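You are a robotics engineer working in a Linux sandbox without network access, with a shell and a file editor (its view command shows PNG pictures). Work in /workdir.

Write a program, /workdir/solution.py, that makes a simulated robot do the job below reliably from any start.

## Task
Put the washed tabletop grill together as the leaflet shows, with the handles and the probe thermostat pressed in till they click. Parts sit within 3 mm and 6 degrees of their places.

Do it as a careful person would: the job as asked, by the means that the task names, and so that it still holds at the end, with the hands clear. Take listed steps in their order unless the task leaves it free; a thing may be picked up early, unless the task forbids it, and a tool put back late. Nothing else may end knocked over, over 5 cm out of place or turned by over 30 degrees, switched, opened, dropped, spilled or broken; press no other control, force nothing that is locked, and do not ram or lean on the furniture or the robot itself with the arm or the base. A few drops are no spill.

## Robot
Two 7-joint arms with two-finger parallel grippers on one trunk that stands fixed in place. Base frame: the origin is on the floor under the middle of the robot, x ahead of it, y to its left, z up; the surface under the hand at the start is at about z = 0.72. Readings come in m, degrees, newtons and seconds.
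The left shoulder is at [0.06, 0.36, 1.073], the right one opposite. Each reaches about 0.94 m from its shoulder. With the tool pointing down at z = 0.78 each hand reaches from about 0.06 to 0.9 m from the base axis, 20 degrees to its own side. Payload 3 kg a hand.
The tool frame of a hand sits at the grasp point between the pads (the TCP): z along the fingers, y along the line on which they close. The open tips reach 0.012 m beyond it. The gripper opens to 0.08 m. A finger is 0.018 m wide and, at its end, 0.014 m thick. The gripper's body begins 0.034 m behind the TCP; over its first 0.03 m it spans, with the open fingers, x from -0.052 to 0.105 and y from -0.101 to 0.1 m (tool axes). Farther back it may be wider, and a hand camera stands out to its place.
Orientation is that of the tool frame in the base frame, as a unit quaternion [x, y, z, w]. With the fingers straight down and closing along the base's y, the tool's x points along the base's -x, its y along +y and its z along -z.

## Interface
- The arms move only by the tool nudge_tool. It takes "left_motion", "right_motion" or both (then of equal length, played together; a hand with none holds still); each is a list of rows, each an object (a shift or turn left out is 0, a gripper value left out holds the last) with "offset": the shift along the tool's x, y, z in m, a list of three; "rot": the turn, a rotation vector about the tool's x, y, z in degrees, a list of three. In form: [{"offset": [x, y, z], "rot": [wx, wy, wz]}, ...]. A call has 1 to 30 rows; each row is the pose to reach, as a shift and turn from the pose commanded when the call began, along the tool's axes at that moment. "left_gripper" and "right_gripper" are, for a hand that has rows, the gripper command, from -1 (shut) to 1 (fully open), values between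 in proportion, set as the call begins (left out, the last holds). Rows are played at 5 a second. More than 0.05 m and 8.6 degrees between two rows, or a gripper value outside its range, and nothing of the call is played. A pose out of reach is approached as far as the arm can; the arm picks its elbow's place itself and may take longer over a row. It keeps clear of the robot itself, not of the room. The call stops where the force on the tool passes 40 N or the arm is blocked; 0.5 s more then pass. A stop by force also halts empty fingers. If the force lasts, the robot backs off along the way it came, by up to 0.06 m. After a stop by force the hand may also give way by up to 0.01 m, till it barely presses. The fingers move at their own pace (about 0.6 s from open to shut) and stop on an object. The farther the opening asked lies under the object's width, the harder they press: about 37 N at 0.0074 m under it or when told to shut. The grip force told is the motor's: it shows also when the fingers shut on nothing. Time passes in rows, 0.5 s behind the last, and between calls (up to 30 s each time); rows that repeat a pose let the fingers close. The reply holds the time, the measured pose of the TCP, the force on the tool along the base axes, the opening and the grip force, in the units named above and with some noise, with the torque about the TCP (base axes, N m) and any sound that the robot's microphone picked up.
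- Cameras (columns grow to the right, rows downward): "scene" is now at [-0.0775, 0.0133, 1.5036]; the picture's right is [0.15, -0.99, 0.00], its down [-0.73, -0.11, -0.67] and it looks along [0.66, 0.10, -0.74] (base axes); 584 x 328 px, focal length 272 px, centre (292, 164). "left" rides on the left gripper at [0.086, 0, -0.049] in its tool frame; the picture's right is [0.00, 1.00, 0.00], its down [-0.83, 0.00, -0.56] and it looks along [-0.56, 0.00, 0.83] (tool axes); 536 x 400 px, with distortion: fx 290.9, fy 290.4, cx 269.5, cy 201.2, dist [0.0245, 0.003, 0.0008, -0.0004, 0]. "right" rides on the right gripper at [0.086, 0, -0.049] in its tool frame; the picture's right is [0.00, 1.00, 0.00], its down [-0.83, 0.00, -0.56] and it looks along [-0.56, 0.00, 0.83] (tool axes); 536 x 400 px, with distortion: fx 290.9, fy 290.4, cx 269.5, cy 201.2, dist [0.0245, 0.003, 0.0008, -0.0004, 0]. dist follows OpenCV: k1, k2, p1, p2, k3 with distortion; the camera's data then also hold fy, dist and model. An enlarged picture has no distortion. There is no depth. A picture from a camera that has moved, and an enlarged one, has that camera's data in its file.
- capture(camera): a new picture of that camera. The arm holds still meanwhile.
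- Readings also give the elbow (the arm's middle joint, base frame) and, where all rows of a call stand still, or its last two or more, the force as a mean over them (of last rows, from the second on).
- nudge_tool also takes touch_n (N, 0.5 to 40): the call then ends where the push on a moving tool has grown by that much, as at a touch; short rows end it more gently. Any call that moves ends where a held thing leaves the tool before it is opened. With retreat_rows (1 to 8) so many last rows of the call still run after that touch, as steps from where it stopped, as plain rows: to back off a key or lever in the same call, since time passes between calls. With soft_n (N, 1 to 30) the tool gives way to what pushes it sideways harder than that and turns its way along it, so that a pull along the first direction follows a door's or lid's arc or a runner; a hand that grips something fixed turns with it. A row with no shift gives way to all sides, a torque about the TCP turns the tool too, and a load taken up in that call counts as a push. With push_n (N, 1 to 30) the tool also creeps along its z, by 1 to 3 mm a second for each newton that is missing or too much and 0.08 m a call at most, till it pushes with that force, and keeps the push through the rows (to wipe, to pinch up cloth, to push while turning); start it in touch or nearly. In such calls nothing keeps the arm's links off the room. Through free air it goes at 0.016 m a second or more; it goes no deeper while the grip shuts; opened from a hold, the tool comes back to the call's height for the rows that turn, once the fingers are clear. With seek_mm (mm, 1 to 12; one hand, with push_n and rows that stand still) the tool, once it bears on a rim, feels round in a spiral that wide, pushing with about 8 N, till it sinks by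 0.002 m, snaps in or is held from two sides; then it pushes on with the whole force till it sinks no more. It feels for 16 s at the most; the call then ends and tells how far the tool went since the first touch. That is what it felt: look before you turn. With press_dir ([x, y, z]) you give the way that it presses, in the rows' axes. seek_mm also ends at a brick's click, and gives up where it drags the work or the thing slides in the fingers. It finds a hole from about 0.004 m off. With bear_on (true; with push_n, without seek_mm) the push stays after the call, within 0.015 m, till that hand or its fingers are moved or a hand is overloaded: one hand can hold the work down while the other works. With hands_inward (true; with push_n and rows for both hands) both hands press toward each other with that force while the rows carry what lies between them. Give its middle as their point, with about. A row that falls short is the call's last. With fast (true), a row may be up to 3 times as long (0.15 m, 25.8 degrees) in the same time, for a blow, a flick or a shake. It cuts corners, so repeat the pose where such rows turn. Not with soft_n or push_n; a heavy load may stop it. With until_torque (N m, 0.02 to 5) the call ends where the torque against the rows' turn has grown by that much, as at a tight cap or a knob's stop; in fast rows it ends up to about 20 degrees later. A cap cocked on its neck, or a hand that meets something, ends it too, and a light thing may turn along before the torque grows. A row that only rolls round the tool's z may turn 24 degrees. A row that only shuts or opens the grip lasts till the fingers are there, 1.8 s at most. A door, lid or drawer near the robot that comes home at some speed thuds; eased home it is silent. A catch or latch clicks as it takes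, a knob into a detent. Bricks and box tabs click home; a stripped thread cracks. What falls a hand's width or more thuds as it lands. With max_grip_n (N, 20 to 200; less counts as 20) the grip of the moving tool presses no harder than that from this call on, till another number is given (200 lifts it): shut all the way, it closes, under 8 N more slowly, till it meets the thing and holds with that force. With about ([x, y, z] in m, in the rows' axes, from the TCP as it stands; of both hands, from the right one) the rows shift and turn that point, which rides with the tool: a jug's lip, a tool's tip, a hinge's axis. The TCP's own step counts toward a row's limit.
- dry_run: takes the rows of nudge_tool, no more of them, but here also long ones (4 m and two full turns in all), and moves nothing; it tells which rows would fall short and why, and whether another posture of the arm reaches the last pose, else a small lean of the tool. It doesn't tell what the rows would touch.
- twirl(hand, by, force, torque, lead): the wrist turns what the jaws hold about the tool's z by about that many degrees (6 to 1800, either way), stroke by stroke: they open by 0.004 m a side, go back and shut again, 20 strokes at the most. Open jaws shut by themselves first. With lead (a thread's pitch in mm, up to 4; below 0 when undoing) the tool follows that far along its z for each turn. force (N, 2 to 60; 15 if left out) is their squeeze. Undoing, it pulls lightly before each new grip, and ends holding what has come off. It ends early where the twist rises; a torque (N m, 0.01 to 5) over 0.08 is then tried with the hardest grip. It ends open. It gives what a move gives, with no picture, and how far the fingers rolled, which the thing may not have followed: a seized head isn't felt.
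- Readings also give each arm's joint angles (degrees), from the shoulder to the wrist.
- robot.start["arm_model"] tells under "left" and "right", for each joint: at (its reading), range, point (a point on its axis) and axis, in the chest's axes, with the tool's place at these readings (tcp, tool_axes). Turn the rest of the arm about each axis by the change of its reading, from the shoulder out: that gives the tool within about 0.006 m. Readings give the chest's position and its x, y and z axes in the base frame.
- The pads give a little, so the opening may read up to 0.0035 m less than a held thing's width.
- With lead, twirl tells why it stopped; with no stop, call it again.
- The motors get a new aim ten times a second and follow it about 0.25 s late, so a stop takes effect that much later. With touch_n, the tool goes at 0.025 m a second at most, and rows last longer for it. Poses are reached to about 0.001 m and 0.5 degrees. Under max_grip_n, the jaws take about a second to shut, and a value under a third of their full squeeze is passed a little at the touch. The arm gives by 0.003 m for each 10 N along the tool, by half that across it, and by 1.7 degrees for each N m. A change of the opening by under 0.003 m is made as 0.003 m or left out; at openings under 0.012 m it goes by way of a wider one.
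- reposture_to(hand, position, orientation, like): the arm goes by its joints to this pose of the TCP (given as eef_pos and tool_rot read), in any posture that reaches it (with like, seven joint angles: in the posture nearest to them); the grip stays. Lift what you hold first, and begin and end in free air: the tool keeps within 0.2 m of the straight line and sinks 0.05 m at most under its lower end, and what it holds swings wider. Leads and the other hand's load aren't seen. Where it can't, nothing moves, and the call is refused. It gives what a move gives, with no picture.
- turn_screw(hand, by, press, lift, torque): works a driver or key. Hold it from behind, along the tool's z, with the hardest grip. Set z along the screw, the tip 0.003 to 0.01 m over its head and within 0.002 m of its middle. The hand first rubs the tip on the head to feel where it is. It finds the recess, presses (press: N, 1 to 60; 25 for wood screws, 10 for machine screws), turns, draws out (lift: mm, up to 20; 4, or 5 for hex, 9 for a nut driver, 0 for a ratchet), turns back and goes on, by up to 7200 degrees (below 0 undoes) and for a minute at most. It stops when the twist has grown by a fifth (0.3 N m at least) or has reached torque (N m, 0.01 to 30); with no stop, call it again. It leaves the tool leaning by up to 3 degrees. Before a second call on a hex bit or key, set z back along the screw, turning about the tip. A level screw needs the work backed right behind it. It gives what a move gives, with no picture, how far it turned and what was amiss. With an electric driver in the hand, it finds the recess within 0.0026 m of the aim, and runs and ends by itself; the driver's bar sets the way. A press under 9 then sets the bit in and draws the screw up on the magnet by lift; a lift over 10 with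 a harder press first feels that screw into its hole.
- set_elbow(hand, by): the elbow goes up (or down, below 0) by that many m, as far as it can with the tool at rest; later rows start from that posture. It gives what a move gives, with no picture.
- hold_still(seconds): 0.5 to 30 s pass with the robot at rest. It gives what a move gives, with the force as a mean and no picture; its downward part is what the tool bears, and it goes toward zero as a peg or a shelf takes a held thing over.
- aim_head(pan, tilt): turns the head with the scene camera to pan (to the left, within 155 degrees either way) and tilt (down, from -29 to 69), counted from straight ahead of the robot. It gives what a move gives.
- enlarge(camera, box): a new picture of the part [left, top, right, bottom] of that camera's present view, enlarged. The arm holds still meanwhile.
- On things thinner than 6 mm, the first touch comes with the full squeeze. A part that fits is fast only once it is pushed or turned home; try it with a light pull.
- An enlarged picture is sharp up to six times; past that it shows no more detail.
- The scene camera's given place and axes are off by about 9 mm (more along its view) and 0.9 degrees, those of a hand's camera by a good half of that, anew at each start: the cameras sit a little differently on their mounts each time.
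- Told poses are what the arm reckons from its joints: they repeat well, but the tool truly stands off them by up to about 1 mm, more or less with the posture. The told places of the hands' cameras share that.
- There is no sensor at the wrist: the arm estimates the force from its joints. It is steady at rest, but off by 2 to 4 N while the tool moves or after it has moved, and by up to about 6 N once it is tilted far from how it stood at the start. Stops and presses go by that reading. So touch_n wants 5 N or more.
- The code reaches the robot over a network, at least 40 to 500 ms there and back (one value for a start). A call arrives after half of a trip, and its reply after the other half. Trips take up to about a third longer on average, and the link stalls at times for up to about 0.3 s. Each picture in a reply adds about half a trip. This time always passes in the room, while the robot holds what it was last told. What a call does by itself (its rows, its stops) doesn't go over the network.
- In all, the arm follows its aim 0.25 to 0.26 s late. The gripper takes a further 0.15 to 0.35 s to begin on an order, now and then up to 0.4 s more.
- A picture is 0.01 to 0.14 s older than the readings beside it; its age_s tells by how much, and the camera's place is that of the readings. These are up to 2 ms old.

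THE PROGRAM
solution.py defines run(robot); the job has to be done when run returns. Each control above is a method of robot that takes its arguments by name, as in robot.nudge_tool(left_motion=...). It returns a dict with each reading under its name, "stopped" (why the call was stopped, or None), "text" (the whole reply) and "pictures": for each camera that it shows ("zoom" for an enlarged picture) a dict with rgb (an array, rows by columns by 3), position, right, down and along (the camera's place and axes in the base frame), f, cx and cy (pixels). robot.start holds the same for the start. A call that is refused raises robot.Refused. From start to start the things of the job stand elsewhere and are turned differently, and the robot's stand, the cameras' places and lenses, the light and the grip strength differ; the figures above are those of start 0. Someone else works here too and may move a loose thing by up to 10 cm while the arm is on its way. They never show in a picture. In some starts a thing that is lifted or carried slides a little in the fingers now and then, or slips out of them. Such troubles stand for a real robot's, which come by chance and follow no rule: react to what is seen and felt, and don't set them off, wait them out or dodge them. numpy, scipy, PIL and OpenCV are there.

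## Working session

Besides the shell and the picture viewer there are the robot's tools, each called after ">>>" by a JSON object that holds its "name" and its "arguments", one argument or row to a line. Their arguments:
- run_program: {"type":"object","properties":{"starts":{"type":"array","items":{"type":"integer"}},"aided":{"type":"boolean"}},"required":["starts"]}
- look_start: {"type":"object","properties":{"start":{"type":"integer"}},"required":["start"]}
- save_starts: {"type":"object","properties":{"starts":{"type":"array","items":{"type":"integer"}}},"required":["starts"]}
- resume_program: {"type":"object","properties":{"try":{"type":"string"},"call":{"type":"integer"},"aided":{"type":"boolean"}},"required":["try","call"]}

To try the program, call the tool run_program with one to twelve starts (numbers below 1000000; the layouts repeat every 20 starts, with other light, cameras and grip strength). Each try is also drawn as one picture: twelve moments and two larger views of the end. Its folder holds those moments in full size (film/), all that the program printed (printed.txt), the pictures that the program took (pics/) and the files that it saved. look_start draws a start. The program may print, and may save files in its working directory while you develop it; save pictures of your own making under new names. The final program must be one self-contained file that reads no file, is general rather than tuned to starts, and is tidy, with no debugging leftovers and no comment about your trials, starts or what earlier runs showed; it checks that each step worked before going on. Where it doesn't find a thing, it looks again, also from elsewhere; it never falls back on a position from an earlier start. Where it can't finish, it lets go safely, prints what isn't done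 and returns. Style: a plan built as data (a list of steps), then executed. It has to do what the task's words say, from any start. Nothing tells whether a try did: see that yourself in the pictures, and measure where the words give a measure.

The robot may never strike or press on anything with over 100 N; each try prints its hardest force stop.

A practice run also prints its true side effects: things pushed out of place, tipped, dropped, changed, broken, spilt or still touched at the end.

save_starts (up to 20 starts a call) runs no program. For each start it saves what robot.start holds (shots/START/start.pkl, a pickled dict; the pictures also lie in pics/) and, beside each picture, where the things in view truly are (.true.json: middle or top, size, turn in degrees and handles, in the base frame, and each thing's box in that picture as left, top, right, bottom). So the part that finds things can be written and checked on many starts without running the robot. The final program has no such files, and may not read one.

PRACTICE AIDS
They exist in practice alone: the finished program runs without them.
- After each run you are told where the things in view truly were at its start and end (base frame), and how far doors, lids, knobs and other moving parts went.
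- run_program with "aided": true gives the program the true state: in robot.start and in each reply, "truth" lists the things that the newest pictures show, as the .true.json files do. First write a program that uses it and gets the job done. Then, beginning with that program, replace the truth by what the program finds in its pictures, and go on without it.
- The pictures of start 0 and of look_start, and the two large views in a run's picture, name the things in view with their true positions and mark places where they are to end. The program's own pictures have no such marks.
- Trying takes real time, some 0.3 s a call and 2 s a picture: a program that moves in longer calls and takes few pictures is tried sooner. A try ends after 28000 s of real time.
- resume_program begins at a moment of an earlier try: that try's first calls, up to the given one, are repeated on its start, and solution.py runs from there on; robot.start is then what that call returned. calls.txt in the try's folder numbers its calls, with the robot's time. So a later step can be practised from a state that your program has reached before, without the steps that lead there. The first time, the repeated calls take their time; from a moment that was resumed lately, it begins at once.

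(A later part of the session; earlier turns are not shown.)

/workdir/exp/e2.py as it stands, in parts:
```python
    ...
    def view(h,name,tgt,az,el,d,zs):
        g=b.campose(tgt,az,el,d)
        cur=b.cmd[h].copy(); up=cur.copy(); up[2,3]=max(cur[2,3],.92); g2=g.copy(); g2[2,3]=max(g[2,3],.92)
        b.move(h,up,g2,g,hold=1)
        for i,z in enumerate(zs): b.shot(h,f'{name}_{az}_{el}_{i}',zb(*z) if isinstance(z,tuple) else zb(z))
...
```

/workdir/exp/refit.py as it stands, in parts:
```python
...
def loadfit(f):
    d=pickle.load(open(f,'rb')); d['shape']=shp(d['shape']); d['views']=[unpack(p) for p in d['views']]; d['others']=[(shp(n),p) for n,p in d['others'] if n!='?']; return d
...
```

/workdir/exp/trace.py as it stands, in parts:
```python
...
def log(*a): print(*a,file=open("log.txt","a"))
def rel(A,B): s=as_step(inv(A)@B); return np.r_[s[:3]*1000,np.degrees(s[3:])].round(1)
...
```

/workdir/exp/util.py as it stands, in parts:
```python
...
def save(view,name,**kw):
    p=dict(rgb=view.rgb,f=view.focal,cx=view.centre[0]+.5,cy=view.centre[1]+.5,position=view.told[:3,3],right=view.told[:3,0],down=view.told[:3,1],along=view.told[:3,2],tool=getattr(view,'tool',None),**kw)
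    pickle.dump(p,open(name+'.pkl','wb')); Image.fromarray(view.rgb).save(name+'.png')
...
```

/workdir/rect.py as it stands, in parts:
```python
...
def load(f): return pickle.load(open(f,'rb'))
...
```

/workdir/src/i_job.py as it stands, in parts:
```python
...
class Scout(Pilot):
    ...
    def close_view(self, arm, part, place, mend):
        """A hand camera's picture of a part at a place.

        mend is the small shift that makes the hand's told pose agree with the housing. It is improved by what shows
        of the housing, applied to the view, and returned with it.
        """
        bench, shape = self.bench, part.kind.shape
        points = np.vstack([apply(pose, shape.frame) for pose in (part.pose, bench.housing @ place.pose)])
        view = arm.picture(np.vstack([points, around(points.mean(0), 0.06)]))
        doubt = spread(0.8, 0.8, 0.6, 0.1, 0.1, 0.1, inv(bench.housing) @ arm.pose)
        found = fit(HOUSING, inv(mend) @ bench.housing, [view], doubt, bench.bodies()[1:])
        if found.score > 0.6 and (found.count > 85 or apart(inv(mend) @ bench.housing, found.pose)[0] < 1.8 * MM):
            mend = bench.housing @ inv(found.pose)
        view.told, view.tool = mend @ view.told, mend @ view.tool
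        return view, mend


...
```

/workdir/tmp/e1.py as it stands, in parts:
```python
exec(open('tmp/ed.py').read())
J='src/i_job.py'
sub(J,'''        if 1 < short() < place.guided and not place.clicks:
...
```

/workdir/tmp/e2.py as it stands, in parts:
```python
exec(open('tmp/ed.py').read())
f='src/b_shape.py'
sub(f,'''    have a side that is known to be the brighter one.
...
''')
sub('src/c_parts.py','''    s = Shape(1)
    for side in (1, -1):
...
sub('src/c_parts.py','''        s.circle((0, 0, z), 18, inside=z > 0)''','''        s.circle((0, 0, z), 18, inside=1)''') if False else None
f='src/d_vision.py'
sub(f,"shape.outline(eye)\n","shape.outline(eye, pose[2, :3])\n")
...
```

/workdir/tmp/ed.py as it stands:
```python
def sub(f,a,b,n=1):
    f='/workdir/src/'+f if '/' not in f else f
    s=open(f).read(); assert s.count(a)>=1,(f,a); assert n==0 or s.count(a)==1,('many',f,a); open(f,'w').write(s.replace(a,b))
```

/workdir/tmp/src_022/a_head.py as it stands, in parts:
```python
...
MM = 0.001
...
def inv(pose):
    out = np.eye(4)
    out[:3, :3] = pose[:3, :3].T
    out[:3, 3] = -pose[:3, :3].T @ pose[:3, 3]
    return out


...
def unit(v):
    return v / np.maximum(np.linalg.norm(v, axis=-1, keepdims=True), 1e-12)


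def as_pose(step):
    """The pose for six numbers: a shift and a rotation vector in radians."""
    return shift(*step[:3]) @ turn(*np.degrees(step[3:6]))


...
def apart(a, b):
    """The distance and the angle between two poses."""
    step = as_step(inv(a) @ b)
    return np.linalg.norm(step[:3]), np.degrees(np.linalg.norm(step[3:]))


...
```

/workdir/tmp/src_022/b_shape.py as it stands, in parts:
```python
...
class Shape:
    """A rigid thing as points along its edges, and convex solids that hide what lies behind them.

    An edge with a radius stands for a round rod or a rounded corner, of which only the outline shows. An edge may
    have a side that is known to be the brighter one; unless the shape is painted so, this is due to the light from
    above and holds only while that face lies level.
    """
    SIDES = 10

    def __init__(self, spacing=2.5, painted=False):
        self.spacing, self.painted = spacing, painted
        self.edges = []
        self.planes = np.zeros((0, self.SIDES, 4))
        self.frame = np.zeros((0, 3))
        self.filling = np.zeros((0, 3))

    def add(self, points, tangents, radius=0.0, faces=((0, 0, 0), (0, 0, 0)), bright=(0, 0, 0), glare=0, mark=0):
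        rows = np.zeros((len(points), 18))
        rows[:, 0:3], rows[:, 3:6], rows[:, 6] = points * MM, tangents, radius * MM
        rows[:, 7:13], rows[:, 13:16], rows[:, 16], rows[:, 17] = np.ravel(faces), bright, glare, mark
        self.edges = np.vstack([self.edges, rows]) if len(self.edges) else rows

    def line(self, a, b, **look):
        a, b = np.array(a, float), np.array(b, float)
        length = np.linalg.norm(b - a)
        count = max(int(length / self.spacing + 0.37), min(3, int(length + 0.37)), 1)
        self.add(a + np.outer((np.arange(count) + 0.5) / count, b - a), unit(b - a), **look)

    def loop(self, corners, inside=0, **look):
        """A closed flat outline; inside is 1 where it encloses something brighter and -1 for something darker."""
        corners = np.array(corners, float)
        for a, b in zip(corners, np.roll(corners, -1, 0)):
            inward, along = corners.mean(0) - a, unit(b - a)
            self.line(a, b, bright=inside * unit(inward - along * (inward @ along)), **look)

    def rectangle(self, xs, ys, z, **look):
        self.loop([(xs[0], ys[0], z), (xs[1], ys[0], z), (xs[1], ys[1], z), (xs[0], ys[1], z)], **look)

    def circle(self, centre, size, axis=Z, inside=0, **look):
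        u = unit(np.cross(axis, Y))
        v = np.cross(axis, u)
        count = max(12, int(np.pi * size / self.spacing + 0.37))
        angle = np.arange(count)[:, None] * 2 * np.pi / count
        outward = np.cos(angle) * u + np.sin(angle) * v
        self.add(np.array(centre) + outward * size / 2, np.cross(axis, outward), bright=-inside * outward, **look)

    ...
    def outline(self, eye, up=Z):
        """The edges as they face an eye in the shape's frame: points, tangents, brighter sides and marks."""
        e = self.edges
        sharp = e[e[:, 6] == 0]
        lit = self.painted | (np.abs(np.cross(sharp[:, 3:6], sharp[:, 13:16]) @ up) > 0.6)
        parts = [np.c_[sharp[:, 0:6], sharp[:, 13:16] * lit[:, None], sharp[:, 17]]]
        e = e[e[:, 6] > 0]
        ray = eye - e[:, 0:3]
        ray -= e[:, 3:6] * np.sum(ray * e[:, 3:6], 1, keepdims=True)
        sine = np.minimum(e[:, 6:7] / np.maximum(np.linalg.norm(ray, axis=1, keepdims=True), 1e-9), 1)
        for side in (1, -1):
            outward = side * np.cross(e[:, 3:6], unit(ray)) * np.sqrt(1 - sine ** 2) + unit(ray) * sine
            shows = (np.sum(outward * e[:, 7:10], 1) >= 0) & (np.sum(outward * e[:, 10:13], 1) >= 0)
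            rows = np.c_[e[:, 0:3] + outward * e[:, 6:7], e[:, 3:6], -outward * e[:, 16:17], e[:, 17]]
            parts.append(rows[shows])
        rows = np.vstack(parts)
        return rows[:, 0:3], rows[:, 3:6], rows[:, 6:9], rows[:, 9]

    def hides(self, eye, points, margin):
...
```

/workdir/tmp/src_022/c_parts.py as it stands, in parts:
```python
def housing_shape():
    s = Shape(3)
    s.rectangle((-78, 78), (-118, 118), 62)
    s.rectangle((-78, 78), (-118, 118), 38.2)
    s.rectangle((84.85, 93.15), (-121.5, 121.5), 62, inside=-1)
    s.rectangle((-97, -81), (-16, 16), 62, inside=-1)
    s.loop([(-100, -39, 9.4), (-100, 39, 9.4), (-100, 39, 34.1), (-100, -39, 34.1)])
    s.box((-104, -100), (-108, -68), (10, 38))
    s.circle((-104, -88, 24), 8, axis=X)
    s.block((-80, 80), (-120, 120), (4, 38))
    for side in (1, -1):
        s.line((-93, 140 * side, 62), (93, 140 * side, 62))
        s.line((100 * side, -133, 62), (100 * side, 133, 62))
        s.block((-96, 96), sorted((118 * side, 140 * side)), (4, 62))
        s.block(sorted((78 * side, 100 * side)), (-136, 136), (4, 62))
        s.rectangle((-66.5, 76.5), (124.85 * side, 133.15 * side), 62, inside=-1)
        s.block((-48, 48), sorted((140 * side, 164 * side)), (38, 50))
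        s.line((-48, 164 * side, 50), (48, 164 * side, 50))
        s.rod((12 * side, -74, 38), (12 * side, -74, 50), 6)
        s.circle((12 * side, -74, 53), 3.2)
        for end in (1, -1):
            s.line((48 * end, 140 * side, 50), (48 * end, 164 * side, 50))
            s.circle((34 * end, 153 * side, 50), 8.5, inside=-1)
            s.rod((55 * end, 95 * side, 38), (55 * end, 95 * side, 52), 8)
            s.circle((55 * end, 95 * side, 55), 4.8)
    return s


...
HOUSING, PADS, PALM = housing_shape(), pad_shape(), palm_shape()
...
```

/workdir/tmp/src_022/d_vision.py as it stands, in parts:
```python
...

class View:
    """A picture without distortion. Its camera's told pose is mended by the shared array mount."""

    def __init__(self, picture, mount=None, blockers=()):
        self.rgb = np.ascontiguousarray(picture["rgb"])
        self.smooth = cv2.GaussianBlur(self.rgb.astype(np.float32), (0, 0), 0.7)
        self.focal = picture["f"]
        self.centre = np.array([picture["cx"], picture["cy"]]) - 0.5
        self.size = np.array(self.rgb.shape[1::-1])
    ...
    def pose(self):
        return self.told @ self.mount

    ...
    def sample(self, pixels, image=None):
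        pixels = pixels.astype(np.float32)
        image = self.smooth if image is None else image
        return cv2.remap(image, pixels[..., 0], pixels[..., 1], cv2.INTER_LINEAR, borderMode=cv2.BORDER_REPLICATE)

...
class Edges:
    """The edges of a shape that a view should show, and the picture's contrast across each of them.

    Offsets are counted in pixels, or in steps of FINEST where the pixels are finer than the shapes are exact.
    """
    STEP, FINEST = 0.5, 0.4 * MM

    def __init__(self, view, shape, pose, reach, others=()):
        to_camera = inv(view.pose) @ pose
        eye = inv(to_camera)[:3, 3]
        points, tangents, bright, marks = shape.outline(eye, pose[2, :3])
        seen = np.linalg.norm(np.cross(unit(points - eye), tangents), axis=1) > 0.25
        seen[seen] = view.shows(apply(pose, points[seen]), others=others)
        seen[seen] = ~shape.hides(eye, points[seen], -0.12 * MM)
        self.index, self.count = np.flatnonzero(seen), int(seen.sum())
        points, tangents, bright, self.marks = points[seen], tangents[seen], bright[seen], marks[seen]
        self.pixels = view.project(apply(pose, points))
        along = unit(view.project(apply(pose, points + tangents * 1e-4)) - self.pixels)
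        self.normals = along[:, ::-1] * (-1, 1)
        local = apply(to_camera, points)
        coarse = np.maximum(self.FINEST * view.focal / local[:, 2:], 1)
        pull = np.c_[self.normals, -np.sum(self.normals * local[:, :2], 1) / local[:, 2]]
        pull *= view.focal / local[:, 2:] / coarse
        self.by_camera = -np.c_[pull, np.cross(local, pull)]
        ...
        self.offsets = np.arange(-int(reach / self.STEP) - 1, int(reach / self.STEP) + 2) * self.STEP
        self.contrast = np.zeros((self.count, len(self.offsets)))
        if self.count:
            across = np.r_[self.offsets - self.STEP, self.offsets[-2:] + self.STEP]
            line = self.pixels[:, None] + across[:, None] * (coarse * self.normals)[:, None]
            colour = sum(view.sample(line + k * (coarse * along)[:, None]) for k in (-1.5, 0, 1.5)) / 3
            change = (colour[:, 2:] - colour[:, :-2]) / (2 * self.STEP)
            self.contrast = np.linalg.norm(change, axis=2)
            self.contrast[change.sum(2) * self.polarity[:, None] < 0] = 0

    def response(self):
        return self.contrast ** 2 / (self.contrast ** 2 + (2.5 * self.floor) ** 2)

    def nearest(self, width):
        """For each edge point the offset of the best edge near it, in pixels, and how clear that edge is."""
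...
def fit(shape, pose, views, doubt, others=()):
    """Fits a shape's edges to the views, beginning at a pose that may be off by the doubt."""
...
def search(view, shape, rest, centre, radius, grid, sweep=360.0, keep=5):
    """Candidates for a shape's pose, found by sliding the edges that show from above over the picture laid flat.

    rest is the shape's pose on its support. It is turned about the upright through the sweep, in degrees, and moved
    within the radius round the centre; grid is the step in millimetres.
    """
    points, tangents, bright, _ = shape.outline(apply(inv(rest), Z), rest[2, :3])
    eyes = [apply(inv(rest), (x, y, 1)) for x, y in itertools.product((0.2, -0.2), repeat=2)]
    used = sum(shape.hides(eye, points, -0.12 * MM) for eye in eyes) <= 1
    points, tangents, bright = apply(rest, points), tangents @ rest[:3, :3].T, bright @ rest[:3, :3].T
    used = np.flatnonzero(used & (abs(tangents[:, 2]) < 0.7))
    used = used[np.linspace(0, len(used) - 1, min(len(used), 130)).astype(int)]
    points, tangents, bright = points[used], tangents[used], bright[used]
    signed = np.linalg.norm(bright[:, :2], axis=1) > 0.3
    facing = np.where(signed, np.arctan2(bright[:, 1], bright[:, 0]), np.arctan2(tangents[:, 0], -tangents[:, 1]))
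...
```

```bash
cd /workdir && cp -r src tmp/src_023 && python3 - <<'P'
exec(open('tmp/ed.py').read())
sub('b_shape.py','''    above and holds only while that face lies level.
''','''    above and holds only while that face lies level. It may also have a side that is known to be red.
''')
sub('b_shape.py','''    def add(self, points, tangents, radius=0.0, faces=((0, 0, 0), (0, 0, 0)), bright=(0, 0, 0), glare=0, mark=0):
        rows = np.zeros((len(points), 18))
        rows[:, 0:3], rows[:, 3:6], rows[:, 6] = points * MM, tangents, radius * MM
        rows[:, 7:13], rows[:, 13:16], rows[:, 16], rows[:, 17] = np.ravel(faces), bright, glare, mark
''','''    def add(self, points, tangents, radius=0.0, faces=(0,), bright=0, glare=0, mark=0, red=0):
        rows = np.zeros((len(points), 21))
        rows[:, 0:3], rows[:, 3:6], rows[:, 6], rows[:, 7:13] = points * MM, tangents, radius * MM, np.ravel(faces)
        rows[:, 13:16], rows[:, 16], rows[:, 17], rows[:, 18:21] = bright, glare, mark, red
''')
sub('b_shape.py','''    def loop(self, corners, inside=0, **look):
        """A closed flat outline; inside is 1 where it encloses something brighter and -1 for something darker."""
        corners = np.array(corners, float)
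        for a, b in zip(corners, np.roll(corners, -1, 0)):
            inward, along = corners.mean(0) - a, unit(b - a)
            self.line(a, b, bright=inside * unit(inward - along * (inward @ along)), **look)
''','''    def loop(self, corners, inside=0, in_red=False, **look):
        """A closed flat outline; inside is 1 where it encloses something brighter and -1 for something darker."""
        corners = np.array(corners, float)
        for a, b in zip(corners, np.roll(corners, -1, 0)):
            along = unit(b - a)
            inward = unit(corners.mean(0) - a - along * ((corners.mean(0) - a) @ along))
            self.line(a, b, bright=inside * inward, red=-inward * in_red, **look)
''')
sub('b_shape.py','points, tangents, brighter sides and marks."""','points, tangents, brighter sides, marks, red sides."""')
sub('b_shape.py','sharp[:, 13:16] * lit[:, None], sharp[:, 17]]]','sharp[:, 13:16] * lit[:, None], sharp[:, 17:21]]]')
sub('b_shape.py','-outward * e[:, 16:17], e[:, 17]]','-outward * e[:, 16:17], e[:, 17:21]]')
sub('b_shape.py','rows[:, 6:9], rows[:, 9]\n','rows[:, 6:9], rows[:, 9], rows[:, 10:13]\n')
sub('c_parts.py','''    s.rectangle((-78, 78), (-118, 118), 62)
''','''    s.rectangle((-78, 78), (-118, 118), 62, in_red=True)
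''')
sub('c_parts.py','(-121.5, 121.5), 62, inside=-1)','(-121.5, 121.5), 62, inside=-1, in_red=True)')
sub('c_parts.py','(-16, 16), 62, inside=-1)','(-16, 16), 62, inside=-1, in_red=True)')
sub('c_parts.py','133.15 * side), 62, inside=-1)','133.15 * side), 62, inside=-1, in_red=True)')
sub('c_parts.py','(93, 140 * side, 62))','(93, 140 * side, 62), red=-Y * side)')
sub('c_parts.py','(100 * side, 133, 62))','(100 * side, 133, 62), red=-X * side)')
sub('c_parts.py','(48, 164 * side, 50))','(48, 164 * side, 50), red=-Y * side)')
sub('c_parts.py','(48 * end, 164 * side, 50))','(48 * end, 164 * side, 50), red=-X * end)')
sub('d_vision.py','points, tangents, bright, marks = shape.outline(eye, pose[2, :3])','points, tangents, bright, marks, red = shape.outline(eye, pose[2, :3])')
sub('d_vision.py','points, tangents, bright, self.marks = points[seen], tangents[seen], bright[seen], marks[seen]','points, tangents, bright, self.marks, red = (each[seen] for each in (points, tangents, bright, marks, red))')
sub('d_vision.py','''            self.contrast[change.sum(2) * self.polarity[:, None] < 0] = 0
''','''            self.contrast[change.sum(2) * self.polarity[:, None] < 0] = 0
            if red.any() and REDNESS[0]:
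                side = np.sign(np.round(np.sum(pull * red, 1, keepdims=True), 6))
                beside = view.sample(line[:, 1:-1] + (2 * side * coarse * self.normals)[:, None])
                self.contrast[(beside[..., 0] < REDNESS[0] * beside[..., 1]) & (side != 0)] = 0
''')
sub('d_vision.py','points, tangents, bright, _ = shape.outline','points, tangents, bright, *_ = shape.outline')
sub('d_vision.py','class View:','REDNESS=[1.3]\nclass View:')
P
cat > exp/red.py <<'P'
from exp.refit import *
import re,os
from multiprocessing import Pool
def one(d):
    st=None; out=[]
    for l in open(d+'/log.txt'):
        if l.startswith('STEP'): st=int(l.split()[1]); H=pickle.load(open(d+'/state%02d.pkl'%st,'rb'))['housing']
        if l.startswith(' TAKE'): arm=l.split(' hold')[0].split()[-1][0]
        if l.startswith(' LOOK'): arm=l.split(' seat')[0].split()[-1][0]; st=20
        if 'close_view_housing' in l and st is not None and int(l.split()[2].split('/')[1])>30:
            D=loadfit(d+'/'+l.split()[1]+'.pkl')
            v=[float(x) for x in re.search(r'in housing \[(.*?)\]',l).group(1).split()]
            Hn=D['found']@inv(as_pose(np.r_[np.array(v[:3])*MM,np.radians(v[3:])]))
            row=[]
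            for k in eval(sys.argv[2]):
                dev.REDNESS[0]=k; r=fit(HOUSING,Hn,D['views'],D['doubt'],D['others']); row.append((r.score,r.count,*rel(Hn,r.pose)[:3]))
            out.append((d,l.split()[1],st,arm,row))
    return out
if __name__=='__main__':
    R=sum(Pool(2).map(one,sorted(glob.glob(sys.argv[1])),1),[]); pickle.dump(R,open('tmp/red.pkl','wb')); print(len(R))
P
time OMP_NUM_THREADS=1 ./py exp/red.py 'runs/02[23]_*' '(0,1.3,1.5)'
```

```text
1330
real	1m12.008s
user	2m12.330s
sys	0m1.130s
```

```bash
cd /workdir && cat > tmp/t3.py <<'P'
import pickle,numpy as np,collections
np.set_printoptions(precision=2,suppress=True,linewidth=200)
R=pickle.load(open('tmp/red.pkl','rb')); A=np.array([r[4] for r in R]); st=np.array([r[2] for r in R])
print('mean score',A[:,:,0].mean(0),'>0.6',(A[:,:,0]>.6).mean(0))
key=[(r[0],r[3]) for r in R]; med={k:np.median([a[1,2:] for a,kk in zip(A,key) if kk==k and a[1,0]>.6 and a[1,1]>60] or [np.zeros(3)],0) for k in set(key)}
M=np.array([med[k] for k in key]); dev=np.linalg.norm(A[:,:,2:4]-M[:,None,:2],axis=2); ok=A[:,:,0]>.6
for s in sorted(set(st)):
    m=st==s; print(s,m.sum(),'accepted',ok[m].sum(0),'dev>2.5',((dev>2.5)&ok)[m].sum(0),'score',A[m,:,0].mean(0))
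for r,d,o in zip(R,dev,ok):
    if d[1]>2.8 and o[1]: print(r[0][5:],r[1][:4],r[2],r[3],np.array(r[4][0]),np.array(r[4][1]),med[r[0],r[3]][:2])
P
python3 tmp/t3.py | cut -c1-150 | head -60
```

```text
mean score [0.81 0.77 0.74] >0.6 [0.87 0.82 0.75]
0 75 accepted [75 75 75] dev>2.5 [0 0 0] score [0.91 0.9  0.89]
1 42 accepted [41 40 40] dev>2.5 [0 0 0] score [0.9  0.89 0.86]
2 72 accepted [72 72 72] dev>2.5 [0 0 0] score [0.92 0.91 0.9 ]
3 72 accepted [72 72 72] dev>2.5 [0 0 0] score [0.91 0.9  0.88]
4 72 accepted [72 72 72] dev>2.5 [0 0 0] score [0.94 0.93 0.92]
5 93 accepted [93 92 90] dev>2.5 [0 0 0] score [0.88 0.83 0.78]
6 52 accepted [52 52 52] dev>2.5 [0 0 0] score [0.89 0.89 0.89]
7 25 accepted [25 25 24] dev>2.5 [0 0 0] score [0.95 0.88 0.81]
8 78 accepted [74 61 52] dev>2.5 [5 4 3] score [0.76 0.68 0.63]
9 74 accepted [74 74 74] dev>2.5 [0 0 0] score [0.86 0.84 0.83]
10 114 accepted [74 64 48] dev>2.5 [3 2 0] score [0.67 0.64 0.59]
11 102 accepted [91 77 66] dev>2.5 [0 0 0] score [0.75 0.68 0.66]
12 158 accepted [107 101  95] dev>2.5 [11  0  0] score [0.72 0.7  0.68]
13 13 accepted [12  9  7] dev>2.5 [0 0 0] score [0.89 0.73 0.6 ]
14 93 accepted [91 90 82] dev>2.5 [1 0 0] score [0.9  0.86 0.8 ]
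15 39 accepted [38 38 27] dev>2.5 [0 0 0] score [0.95 0.88 0.81]
20 156 accepted [94 70 43] dev>2.5 [1 1 0] score [0.61 0.56 0.53]
022_start97 f122 8 l [  0.75 139.    -1.5   -0.9    0.  ] [  0.74 139.    -1.5   -1.    -0.  ] [ 1.4 -0.6]
023_start80 f253 20 l [  0.58 192.     3.2    0.2   -0.1 ] [  0.7 131.   -3.7   0.2   0.1] [ 0.5 -0.6]
023_start97 f153 8 l [  0.66 107.    -2.3   -0.8   -0.2 ] [  0.66 107.    -2.3   -0.8   -0.2 ] [1.6 0. ]
023_start97 f157 8 l [  0.78 139.    -1.3   -1.     0.1 ] [  0.78 139.    -1.3   -1.     0.1 ] [1.6 0. ]
```

```bash
cd /workdir && cat > tmp/t4.py <<'P'
from exp.refit import *
R=pickle.load(open('tmp/red.pkl','rb'))
drop=sorted(R,key=lambda r:r[4][1][0]-r[4][0][0]); seen=set(); pick=[]
for r in drop:
    if (r[0]) not in seen and sum(p[2]==r[2] for p in pick)<2: seen.add(r[0]); pick.append(r)
pick=pick[:6]+[r for r in R if (r[0][5:],r[1][:4]) in(('023_start80','f253'),('023_start97','f157'),('023_start97','f153'))]
ims=[]
for r in pick:
    D=loadfit(r[0]+'/'+r[1]+'.pkl'); v=D['views'][0]; im=v.rgb.copy(); e=Edges(v,HOUSING,D['found'],3,D['others']); o,c=e.nearest(1.2)
    for p,oo,cc in zip(e.pixels,o,c): cv2.circle(im,tuple(int(x*16) for x in p),16,(0,255,0) if cc>.3 and abs(oo)<1.3 else (255,0,255),-1,cv2.LINE_AA,4)
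    im=Image.fromarray(cv2.resize(im,(536,400))); ImageDraw.Draw(im).text((3,3),'%s %s st%d %.2f %.2f'%(r[0][5:],r[1][:4],r[2],r[4][0][0],r[4][1][0]),fill=(0,255,255)); ims.append(np.array(im))
Image.fromarray(np.vstack([np.hstack(ims[i:i+3]) for i in (0,3,6)])).save('tmp/a.png')
P
./py tmp/t4.py
```

```text
(no output)
```

View /workdir/tmp/a.png

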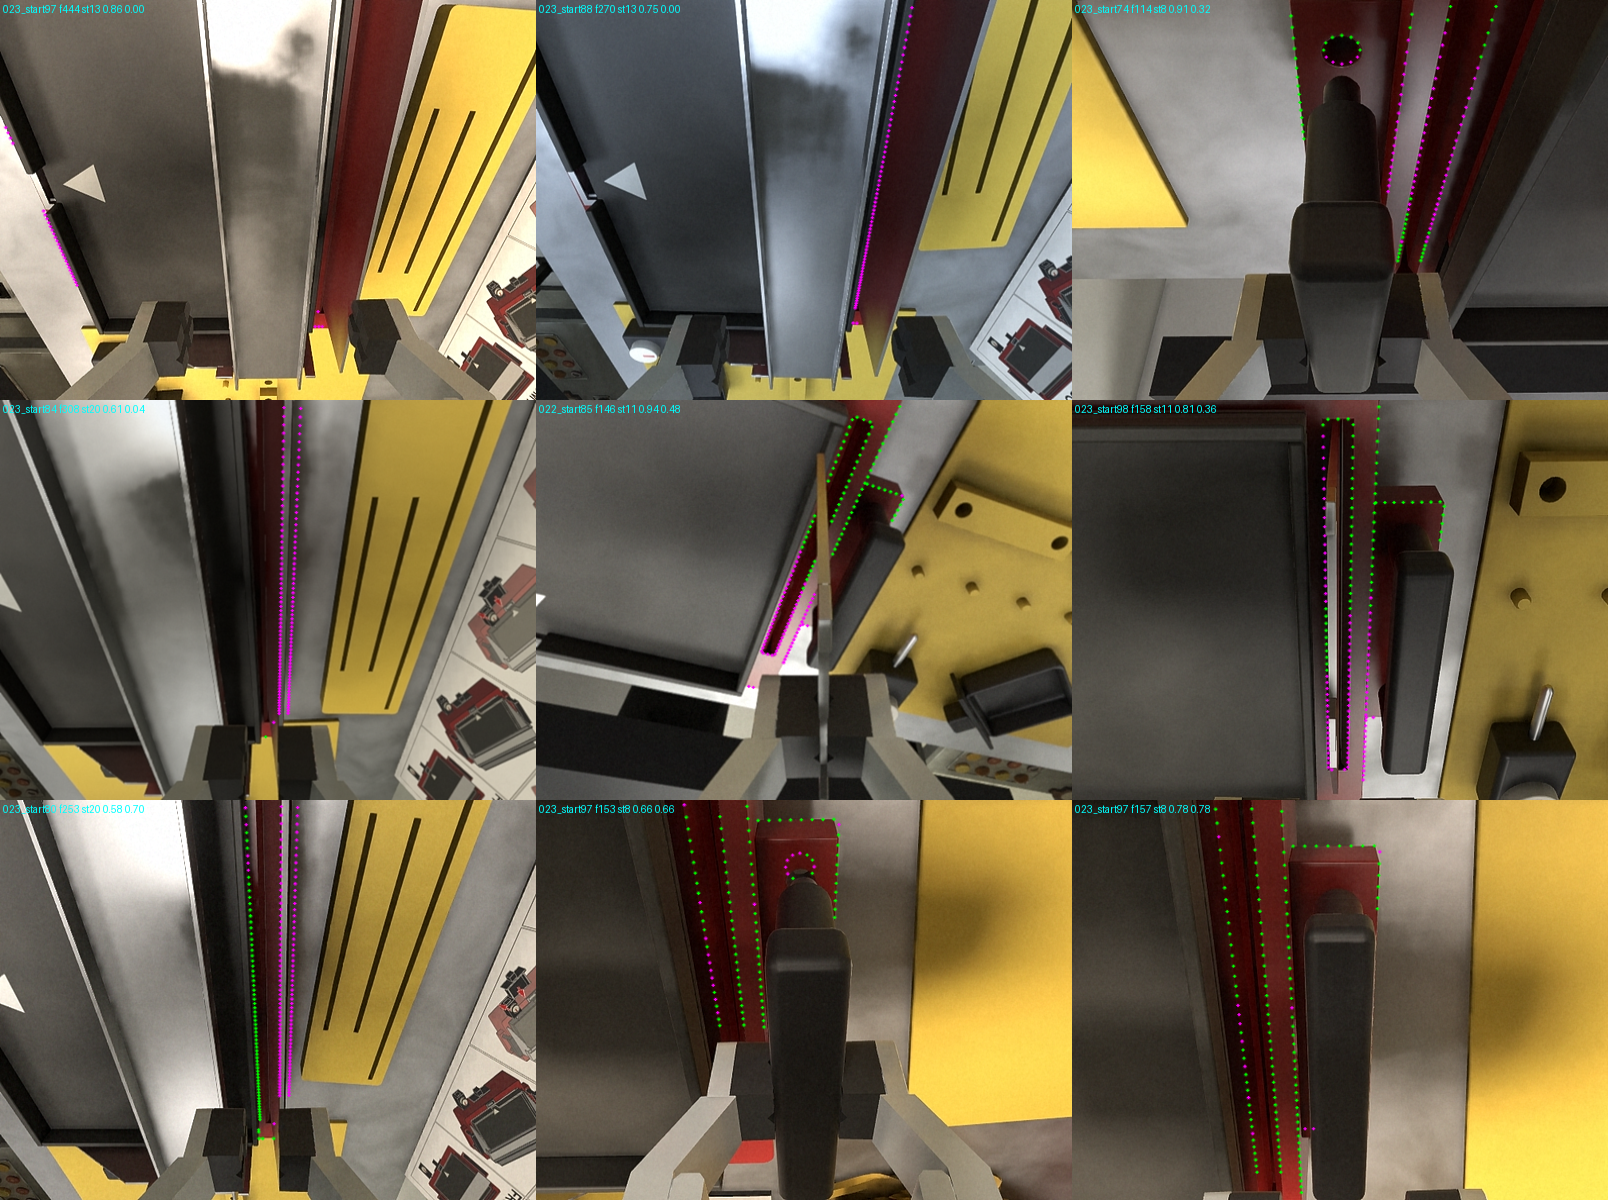

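```bash
cd /workdir && python3 - <<'P'
exec(open('tmp/ed.py').read())
sub('d_vision.py','beside[..., 0] < REDNESS[0] * beside[..., 1])','beside[..., 0] < REDNESS[0][0] * beside[..., 1] + REDNESS[0][1])')
sub('d_vision.py','REDNESS=[1.3]','REDNESS=[(1.1,6)]')
P
time OMP_NUM_THREADS=1 ./py exp/red.py 'runs/02[123]_*' '(0,(1.1,6),(1.05,8),(1.15,3))'; python3 tmp/t3.py | cut -c1-150 | tail -28
```

```text
1904
mean score [0.81 0.8  0.8  0.8 ] >0.6 [0.88 0.85 0.85 0.85]
0 116 accepted [112 111 111 111] dev>2.5 [1 0 0 0] score [0.89 0.88 0.88 0.88]
1 64 accepted [62 61 61 61] dev>2.5 [0 0 0 0] score [0.9 0.9 0.9 0.9]
2 105 accepted [105 105 105 105] dev>2.5 [0 0 0 0] score [0.92 0.92 0.92 0.92]
3 105 accepted [105 105 105 105] dev>2.5 [0 0 0 0] score [0.9 0.9 0.9 0.9]
4 105 accepted [105 105 105 105] dev>2.5 [0 0 0 0] score [0.94 0.94 0.94 0.93]
5 147 accepted [146 145 146 145] dev>2.5 [0 0 0 0] score [0.87 0.86 0.87 0.86]
6 78 accepted [77 77 77 77] dev>2.5 [0 0 0 0] score [0.88 0.88 0.88 0.88]
7 36 accepted [36 36 36 36] dev>2.5 [0 0 0 0] score [0.96 0.91 0.93 0.91]
8 111 accepted [102  96 101  97] dev>2.5 [5 5 5 4] score [0.74 0.71 0.72 0.71]
9 107 accepted [107 107 107 107] dev>2.5 [0 0 0 0] score [0.86 0.84 0.84 0.84]
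10 165 accepted [105  94  89  98] dev>2.5 [4 2 2 4] score [0.67 0.65 0.64 0.65]
11 161 accepted [142 131 134 132] dev>2.5 [0 0 0 0] score [0.75 0.72 0.73 0.72]
12 235 accepted [168 162 162 163] dev>2.5 [28  2  2  2] score [0.74 0.72 0.72 0.72]
13 18 accepted [17 14 14 15] dev>2.5 [0 0 0 0] score [0.92 0.81 0.8  0.82]
14 135 accepted [132 131 131 131] dev>2.5 [1 0 0 0] score [0.89 0.89 0.89 0.88]
15 60 accepted [59 59 59 59] dev>2.5 [0 0 0 0] score [0.95 0.92 0.92 0.92]
20 156 accepted [94 77 76 75] dev>2.5 [1 1 0 1] score [0.61 0.58 0.58 0.58]
021_start81 f195 12 l [ 0.95 75.   -3.8  -0.1   0.  ] [ 0.95 75.   -3.8  -0.1   0.  ] [1.9 0. ]
022_start97 f122 8 l [  0.75 139.    -1.5   -0.9    0.  ] [  0.75 139.    -1.5   -0.9   -0.  ] [ 1.45 -0.6 ]
023_start80 f253 20 l [  0.58 192.     3.2    0.2   -0.1 ] [  0.62 131.    -3.7    0.1    0.1 ] [ 0.5 -0.6]
023_start97 f149 8 l [  0.62 131.    -1.5   -0.7   -0.1 ] [  0.62 131.    -1.5   -0.7   -0.1 ] [1.55 0.  ]
023_start97 f153 8 l [  0.66 107.    -2.3   -0.8   -0.2 ] [  0.66 107.    -2.3   -0.8   -0.2 ] [1.55 0.  ]
023_start97 f157 8 l [  0.78 139.    -1.3   -1.     0.1 ] [  0.78 139.    -1.3   -1.     0.1 ] [1.55 0.  ]
real	2m6.702s
user	4m0.971s
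sys	0m1.252s
```

```bash
cd /workdir && cat > tmp/t5.py <<'P'
from exp.refit import *
import re
from multiprocessing import Pool
def one(d):
    fs=sorted(glob.glob(d+'/f*follow_housing_housing.pkl'))[::6]; out=[]
    for f in fs:
        D=loadfit(f); row=[]
        for k in (0,(1.1,6)):
            dev.REDNESS[0]=k; r=fit(HOUSING,D['pose'],D['views'],D['doubt'],D['others']); row.append((r.score,*rel(D['found'],r.pose)[:2]))
        out.append(row)
    A=np.array(out); return '%s %.2f/%.2f min %.2f/%.2f shift %.1f'%(d[-11:],*A[:,:,0].mean(0),*A[:,:,0].min(0),abs(A[:,1,1:]).max())
if __name__=='__main__':
    R=Pool(2).map(one,sorted(glob.glob('runs/02[123]_*')),1)
    for i in range(0,len(R),3): print(' | '.join(R[i:i+3]))
P
OMP_NUM_THREADS=1 ./py tmp/t5.py; head -30 exp/cal2.py
```

```text
021_start80 0.84/0.85 min 0.23/0.32 shift 2.0 | 021_start81 0.90/0.90 min 0.84/0.84 shift 0.0 | 021_start82 0.80/0.80 min 0.03/0.03 shift 0.0
021_start83 0.68/0.68 min 0.65/0.65 shift 0.0 | 021_start84 0.87/0.87 min 0.64/0.63 shift 0.1 | 021_start85 0.83/0.83 min 0.62/0.61 shift 0.0
021_start86 0.90/0.90 min 0.60/0.60 shift 0.0 | 021_start87 0.87/0.87 min 0.74/0.74 shift 0.0 | 021_start88 0.84/0.83 min 0.34/0.28 shift 2.3
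021_start89 0.86/0.86 min 0.34/0.29 shift 1.4 | 021_start90 0.91/0.91 min 0.85/0.81 shift 0.1 | 021_start91 0.84/0.82 min 0.00/0.00 shift 0.0
022_start82 0.77/0.77 min 0.04/0.04 shift 0.0 | 022_start83 0.83/0.83 min 0.00/0.00 shift 0.1 | 022_start85 0.82/0.82 min 0.49/0.49 shift 0.0
022_start86 0.92/0.92 min 0.88/0.88 shift 0.0 | 022_start92 0.83/0.81 min 0.53/0.50 shift 0.1 | 022_start93 0.87/0.86 min 0.51/0.47 shift 0.0
022_start94 0.77/0.75 min 0.00/0.00 shift 0.1 | 022_start95 0.78/0.77 min 0.23/0.19 shift 0.5 | 022_start96 0.89/0.89 min 0.74/0.74 shift 0.0
022_start97 0.87/0.87 min 0.76/0.76 shift 0.0 | 022_start98 0.78/0.79 min 0.39/0.40 shift 5.5 | 022_start99 0.81/0.81 min 0.02/0.02 shift 0.0
023_start53 0.88/0.88 min 0.66/0.64 shift 0.1 | 023_start74 0.87/0.86 min 0.50/0.51 shift 0.0 | 023_start80 0.89/0.89 min 0.85/0.85 shift 0.0
023_start81 0.83/0.82 min 0.19/0.21 shift 0.1 | 023_start84 0.87/0.85 min 0.73/0.69 shift 0.0 | 023_start87 0.84/0.84 min 0.26/0.23 shift 0.0
023_start88 0.85/0.85 min 0.30/0.26 shift 1.2 | 023_start89 0.88/0.89 min 0.80/0.80 shift 0.0 | 023_start90 0.83/0.82 min 0.03/0.00 shift 0.2
023_start91 0.88/0.85 min 0.64/0.63 shift 0.0 | 023_start97 0.88/0.89 min 0.83/0.83 shift 0.0 | 023_start98 0.79/0.79 min 0.43/0.48 shift 0.0
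from exp.cal import *
from exp.truth import truth
def VV(run,name,M):
    p=load(f'runs/{run}/{name}.pkl'); v=View(p,M); v.tool=p['tool']; v.name=name; v.blockers=[(finger_shape(80),v.tool)]; return v
if __name__=='__main__':
  for n in range(20,30):
    run=f'009_start{n}'; T=[t for t in truth(n%20) if t['name']=='grill housing'][0]['centre']; H=shift(T[0]+.01,T[1]-.01,.72); doubt=spread(20,20,3,.1,.1,5)
    for h in 'lr':
        t=time.time(); M=np.eye(4); pv=VV(run,'a3_l' if h=='l' else 'a1_r',M); pv.blockers=[]; sp=sight_pads(pv); M0=M.copy()
        views=[VV(run,f.split('/')[-1][:-4],M) for f in sorted(glob.glob(f'runs/{run}/hous_{h}_*.pkl'))][:4]; S=[];sc=[]
        for v in views:
            fs=[fit(HOUSING,p,[v],spread(3,3,3,.6,.6,.6)) for p in search(v,HOUSING,H,(60,63),.04,np.arange(-3,3.1,1),keep=3,grid=1.5)]
            f=max(fs,key=lambda f:f.score); S.append(f.pose); sc.append(f.score)
        told=[v.told for v in views]
        H,k,ok=calibrate(pv,HOUSING,H,doubt,views,S); doubt=spread(1,1,1,.1,.1,.15)
        print(n,h,'%.2f'%sp,np.array(sc),'H',(H[:3,3]-[T[0],T[1],.72])*1000,np.degrees(as_step(H)[3:]),'%.4f %.2f'%(k,ok),'str %.1f'%max(np.linalg.norm(v.told[:3,3]-t[:3,3])*1000 for v,t in zip(views,told)),'%.0fs'%(time.time()-t))
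        pickle.dump((M,k),open(f'runs/{run}/cal_{h}.p','wb'))
        if h=='l': pickle.dump(H,open(f'runs/{run}/H.p','wb'))
```

```bash
cd /workdir && python3 - <<'P'
exec(open('tmp/ed.py').read())
sub('d_vision.py','REDNESS=[(1.1,6)]\n','')
sub('d_vision.py','if red.any() and REDNESS[0]:','if red.any() and others:')
sub('d_vision.py','beside[..., 0] < REDNESS[0][0] * beside[..., 1] + REDNESS[0][1])','beside[..., 0] < 1.1 * beside[..., 1] + 6)')
sub('d_vision.py','''    Offsets are counted in pixels, or in steps of FINEST where the pixels are finer than the shapes are exact.
''','''    Offsets are counted in pixels, or in steps of FINEST where the pixels are finer than the shapes are exact.
    Where other things stand in front, an edge's red side tells it from their outlines.
''')
sub('i_job.py','''        if found.score > 0.6 and (found.count > 85 or apart(inv(mend) @ bench.housing, found.pose)[0] < 1.8 * MM):
''','''        change, total = (apart(pose, found.pose)[0] / MM for pose in (inv(mend) @ bench.housing, bench.housing))
        if found.score > 0.6 and total < 1.7 + found.count / 80 and (change < 1.8 or found.count > 85):
''')
P
cat > exp/sl2.sh <<'P'
#!/bin/bash
# sl2.sh run_start step [maxlines] [width]: fits and decisions only
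awk -v s="$2" '/^STEP/{on=($2==s)} on' runs/$1/log.txt | grep "TAKE\|TROUBLE\|INSERT\|FIT\|RETRACE\|ISAT\|LOOK\|SITS\|TIPPED\|TRUTH0" | grep -v "follow_housing\|close_view" | sed 's/  */ /g; s/\[ /[/g; s/in housing/@/; s/measure_//; s/FIT //; s/ moved//' | cut -c1-${4:-140} | head -${3:-40}
P
chmod +x exp/sl2.sh; exp/sl2.sh 023_start81 12 14 | tail -9; exp/sl2.sh 023_start81 13 30; echo; exp/sl2.sh 023_start88 13 30
```

```text
 INSERT True off [1.3 0.3 2.2] clicked False
 f163_seat_guard 0.86/374 0.98/135 0.78/239 [-0.1 0.1 0.7 -1. 0. 0. ] @ [89.1 0.1 44.7 -0.8 0.8 -90. ]
 ISAT True [-0.1 0.1 0.7 -1. 0. 0. ]
 ISAT True [-0.1 0.1 0.7 -1. 0. 0. ]
 LOOK sloped splash guard left seat 10 call 376
 f166_seat_guard 0.85/401 0.89/199 0.80/202 [-1.7 -0.2 0.6 3. -0.1 0. ] @ [3.3 128.8 44.6 3. -0.1 0. ]
 SITS False
 LOOK sloped splash guard left seat 10 call 385
 f169_seat_guard 0.86/406 0.89/206 0.81/200 [-0.2 -0.2 0.1 1.9 0. 0. ] @ [4.8 128.8 44.1 1.9 0. 0. ]
 TAKE bun warmer right hold 2 slack 0 at [0.2 -448.1 5. -0.3 0. -85.3] to [43. 0. 96. 0. 0. 0.]
 f174_take_warmer 0.67/323 [-0.1 -0.2 -0. -0.3 -0.1 0.1] @ [0.3 -448.2 4.9 -0.1 0.1 94.7]
 f175_take_warmer 0.70/319 [-0.1 -1.1 -0. -0.3 0. 0.1] @ [1.2 -448.2 4.9 -0.2 0.1 94.7]
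 f178_grip_warmer 0.69/507 0.89/172 0.65/335 [0.1 0.7 -1.3 3.2 0.1 0.1] @ [42.8 0.8 143.3 3.3 0.1 0.3]
 f179_grip_warmer 0.68/511 0.90/174 0.65/338 [0.1 -2.2 -1.6 3.3 0.2 0. ] @ [42.8 -2.1 143.1 3.4 0.2 0.3]
 f182_grip_warmer 0.67/558 0.96/172 0.62/386 [0.2 0.9 -1.3 3.1 -0.3 0.1] @ [43.7 0.4 124.7 -0.2 -0.3 -0.1]
 f183_grip_warmer 0.71/560 0.95/175 0.67/386 [-0.1 -1.4 -0.2 0.2 -0.1 -0.1] @ [43.6 -1.3 124.5 -0. -0. -0.2]
 INSERT True off [0.2 0.1 -0.4] clicked False
 f186_seat_warmer 0.36/789 0.51/292 0.31/497 [2.3 -1.1 -3.8 -0.7 0.4 -1.2] @ [45.3 -1.1 92.2 -0.7 0.4 -1.2]
 f187_seat_warmer 0.67/742 0.90/280 0.62/462 [0.3 -2. -14.3 -6.3 -0.7 0. ] @ [43.3 -2. 81.7 -6.3 -0.7 0. ]
 ISAT False [0.3 -2. -14.3 -6.3 -0.7 0. ]
 f189_examine_warmer 0.47/1014 0.43/508 0.50/507 [-1.2 -1.3 -2.4 0.2 -0.9 0.5] @ [41.8 -1.3 93.6 0.2 -0.9 0.5]
 f190_examine_warmer 0.75/979 0.68/473 0.80/506 [-0.3 -2.8 -12.4 -6.3 0.1 -0.1] @ [42.7 -2.8 83.6 -6.3 0.1 -0.1]
 ISAT False [-0.3 -2.8 -12.4 -6.3 0.1 -0.1]
 TAKE bun warmer left hold 0 slack -6 at [42.7 -2.8 83.6 -6.3 0.1 -0.1] to [43. 0. 96. 0. 0. 0.]
 f192_take_warmer 0.69/320 [-0. 0.1 -0.9 0.2 -0.1 -0. ] @ [42.7 -3.1 82.7 0.4 10.2 179.6]
 f193_take_warmer 0.70/322 [-0. 0.8 -1. 0.1 -0.1 -0. ] @ [42.7 -3.8 82.7 0.4 10. 179.6]
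 f196_grip_warmer 0.52/537 0.93/115 0.43/421 [0.4 0.5 -0.6 0.6 -0.4 0.2] @ [41.7 -0.9 145.4 -0.5 -1.4 -179.5]
 f197_grip_warmer 0.68/546 0.94/126 0.64/420 [1.1 3.5 -0.8 0. -4.9 0.2] @ [41. -3.9 145.2 -7.5 -0.5 -179.4]
 f200_grip_warmer 0.48/539 0.95/115 0.40/424 [0.5 0.3 -0.9 0.4 -0.4 0.1] @ [43.1 3.8 124.2 -7.6 0.5 179.7]
 f201_grip_warmer 0.68/544 0.91/125 0.65/419 [0. 1.9 -0.1 -0.1 -0.5 0. ] @ [42.5 -1.4 124.2 0.2 -0.2 180. ]
 INSERT True off [0.1 0.1 0.1] clicked False
 f204_seat_warmer 0.45/812 0.48/324 0.40/491 [0.7 -1.4 -7.4 2.4 -0.1 -0.4] @ [42.3 1.4 88.6 0.1 3.8 179.6]
 f205_seat_warmer 0.73/789 0.71/323 0.72/466 [0.7 -2.3 -14.2 6. 0.8 -0.2] @ [42.3 2.3 81.8 -1.2 9.5 179.6]
 ISAT False [0.7 -2.3 -14.2 6. 0.8 -0.2]
 f207_examine_warmer 0.47/1008 0.43/504 0.52/505 [1.9 0.1 -3.4 0.9 0.8 0.4] @ [41.1 -0.1 92.6 1.3 -1.4 -179.6]
 f208_examine_warmer 0.75/980 0.67/473 0.80/506 [1. 2.9 -12. 5.9 0.1 -0.2] @ [42. -2.9 84. -0.1 9.3 179.6]
 ISAT False [1. 2.9 -12. 5.9 0.1 -0.2]
 TAKE bun warmer left hold 0 slack -6 at [42. -2.9 84. -0.1 9.3 179.6] to [43. 0. 96. 0. 0. 0.]
 f210_take_warmer 0.69/320 [0.2 0.2 -1.4 0.3 -0.4 0. ] @ [41.9 -3.2 82.6 0.5 9.7 179.5]

 TAKE bun warmer left hold 0 slack 0 at [0.6 -448.4 5.7 0.4 -0.3 -89.7] to [43. 0. 96. 0. 0. 0.]
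 f234_take_warmer 0.95/327 [-0.2 0.3 0.2 -0.2 -0. -0.3] @ [1.1 -448. 5.8 0.2 -0.2 -90. ]
 f237_grip_warmer 0.88/469 0.90/145 0.87/324 [0. -1.5 -0.9 -0.7 0.8 -0.1] @ [44.3 -0.1 145.5 1.4 1.2 -179.9]
 f240_grip_warmer 0.88/515 0.93/150 0.87/364 [0. -1.2 -0.6 -0.3 1.2 -0.2] @ [43.4 -0.9 124.2 0.4 -0.7 -180. ]
 INSERT True off [0.5 0.2 -0.3] clicked False
 f243_seat_warmer 0.82/814 0.70/321 0.84/493 [-4.2 -0.1 -0.3 0.1 2.1 -0.2] @ [47.2 0.1 95.7 -3.2 0.1 179.7]
 f244_seat_warmer 0.81/813 0.72/321 0.83/492 [-4.3 -0. -0.2 0. 2.6 -0.2] @ [47.3 0. 95.8 -4.1 0. 179.7]
 ISAT False [-4.2 -0.1 -0.3 0.1 2.1 -0.2]
 f246_examine_warmer 0.89/1021 0.88/513 0.90/508 [-3.6 1. -0.8 0.2 0.3 -0.3] @ [46.6 -1. 95.2 -0.5 0.4 179.7]
 ISAT False [-3.6 1. -0.8 0.2 0.3 -0.3]
 TAKE bun warmer left hold 0 slack 0 at [46.6 -1. 95.2 -0.5 0.4 179.7] to [43. 0. 96. 0. 0. 0.]
 f248_take_warmer 0.92/323 [-0.1 0.3 0.8 0.1 -0.1 0.1] @ [46.7 -1.4 96. -0.4 0.4 179.8]
 f251_grip_warmer 0.88/468 0.86/143 0.87/325 [-0.1 -2.8 -0.8 -0.8 0.8 -0.2] @ [43.8 2.4 145.8 -1.3 -1.5 179.8]
 f254_grip_warmer 0.86/510 0.92/144 0.83/364 [-0.1 -2.4 -0.7 -0.5 1.3 -0.3] @ [43.4 -1. 124.5 -0.5 0.6 179.8]
 INSERT True off [-0.4 -0.2 0.8] clicked False
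 f257_seat_warmer 0.79/811 0.67/319 0.81/492 [-3.2 0.3 -0.2 0.1 2.1 0.1] @ [46.2 -0.3 95.8 3.3 -0.1 -179.8]
 f258_seat_warmer 0.78/811 0.69/319 0.79/492 [-3.4 0.3 -0.1 0. 2.7 0.2] @ [46.4 -0.3 95.9 4.2 -0.1 -179.8]
 ISAT False [-3.2 0.3 -0.2 0.1 2.1 0.1]
 f260_examine_warmer 0.89/1023 0.84/515 0.93/508 [-2.8 1.3 -0.1 0.3 0.4 0.1] @ [45.8 -1.3 95.9 0.7 -0.5 -179.9]
 ISAT False [-2.8 1.3 -0.1 0.3 0.4 0.1]
 TAKE bun warmer left hold 0 slack 0 at [45.8 -1.3 95.9 0.7 -0.5 -179.9] to [43. 0. 96. 0. 0. 0.]
 f262_take_warmer 0.93/323 [0.1 0.3 0.3 0. -0.1 0.1] @ [45.8 -1.7 96.2 0.5 -0.5 -179.8]
 f265_grip_warmer 0.89/474 0.90/144 0.89/330 [0.1 -2.1 -0.8 -0.7 0.7 0.1] @ [44.2 1.5 145.1 1.2 0.4 -179.9]
 f268_grip_warmer 0.87/513 0.93/150 0.84/363 [0. -1.8 -0.7 -0.4 1.3 0. ] @ [43.3 -1.2 124.8 -1. 0.5 180. ]
 INSERT True off [0.1 0.2 0.8] clicked False
 f271_seat_warmer 0.79/811 0.70/319 0.81/491 [-1.4 -0. -0.2 0. 2.3 0.1] @ [44.4 0. 95.8 3.5 -0.1 -179.9]
 f272_seat_warmer 0.80/811 0.74/319 0.80/492 [-1.5 0.1 -0.1 0. 2.7 0.1] @ [44.5 -0.1 95.9 4.3 -0.1 -179.9]
 ISAT True [-1.4 -0. -0.2 0. 2.3 0.1]
 ISAT True [-1.4 -0. -0.2 0. 2.3 0.1]
```

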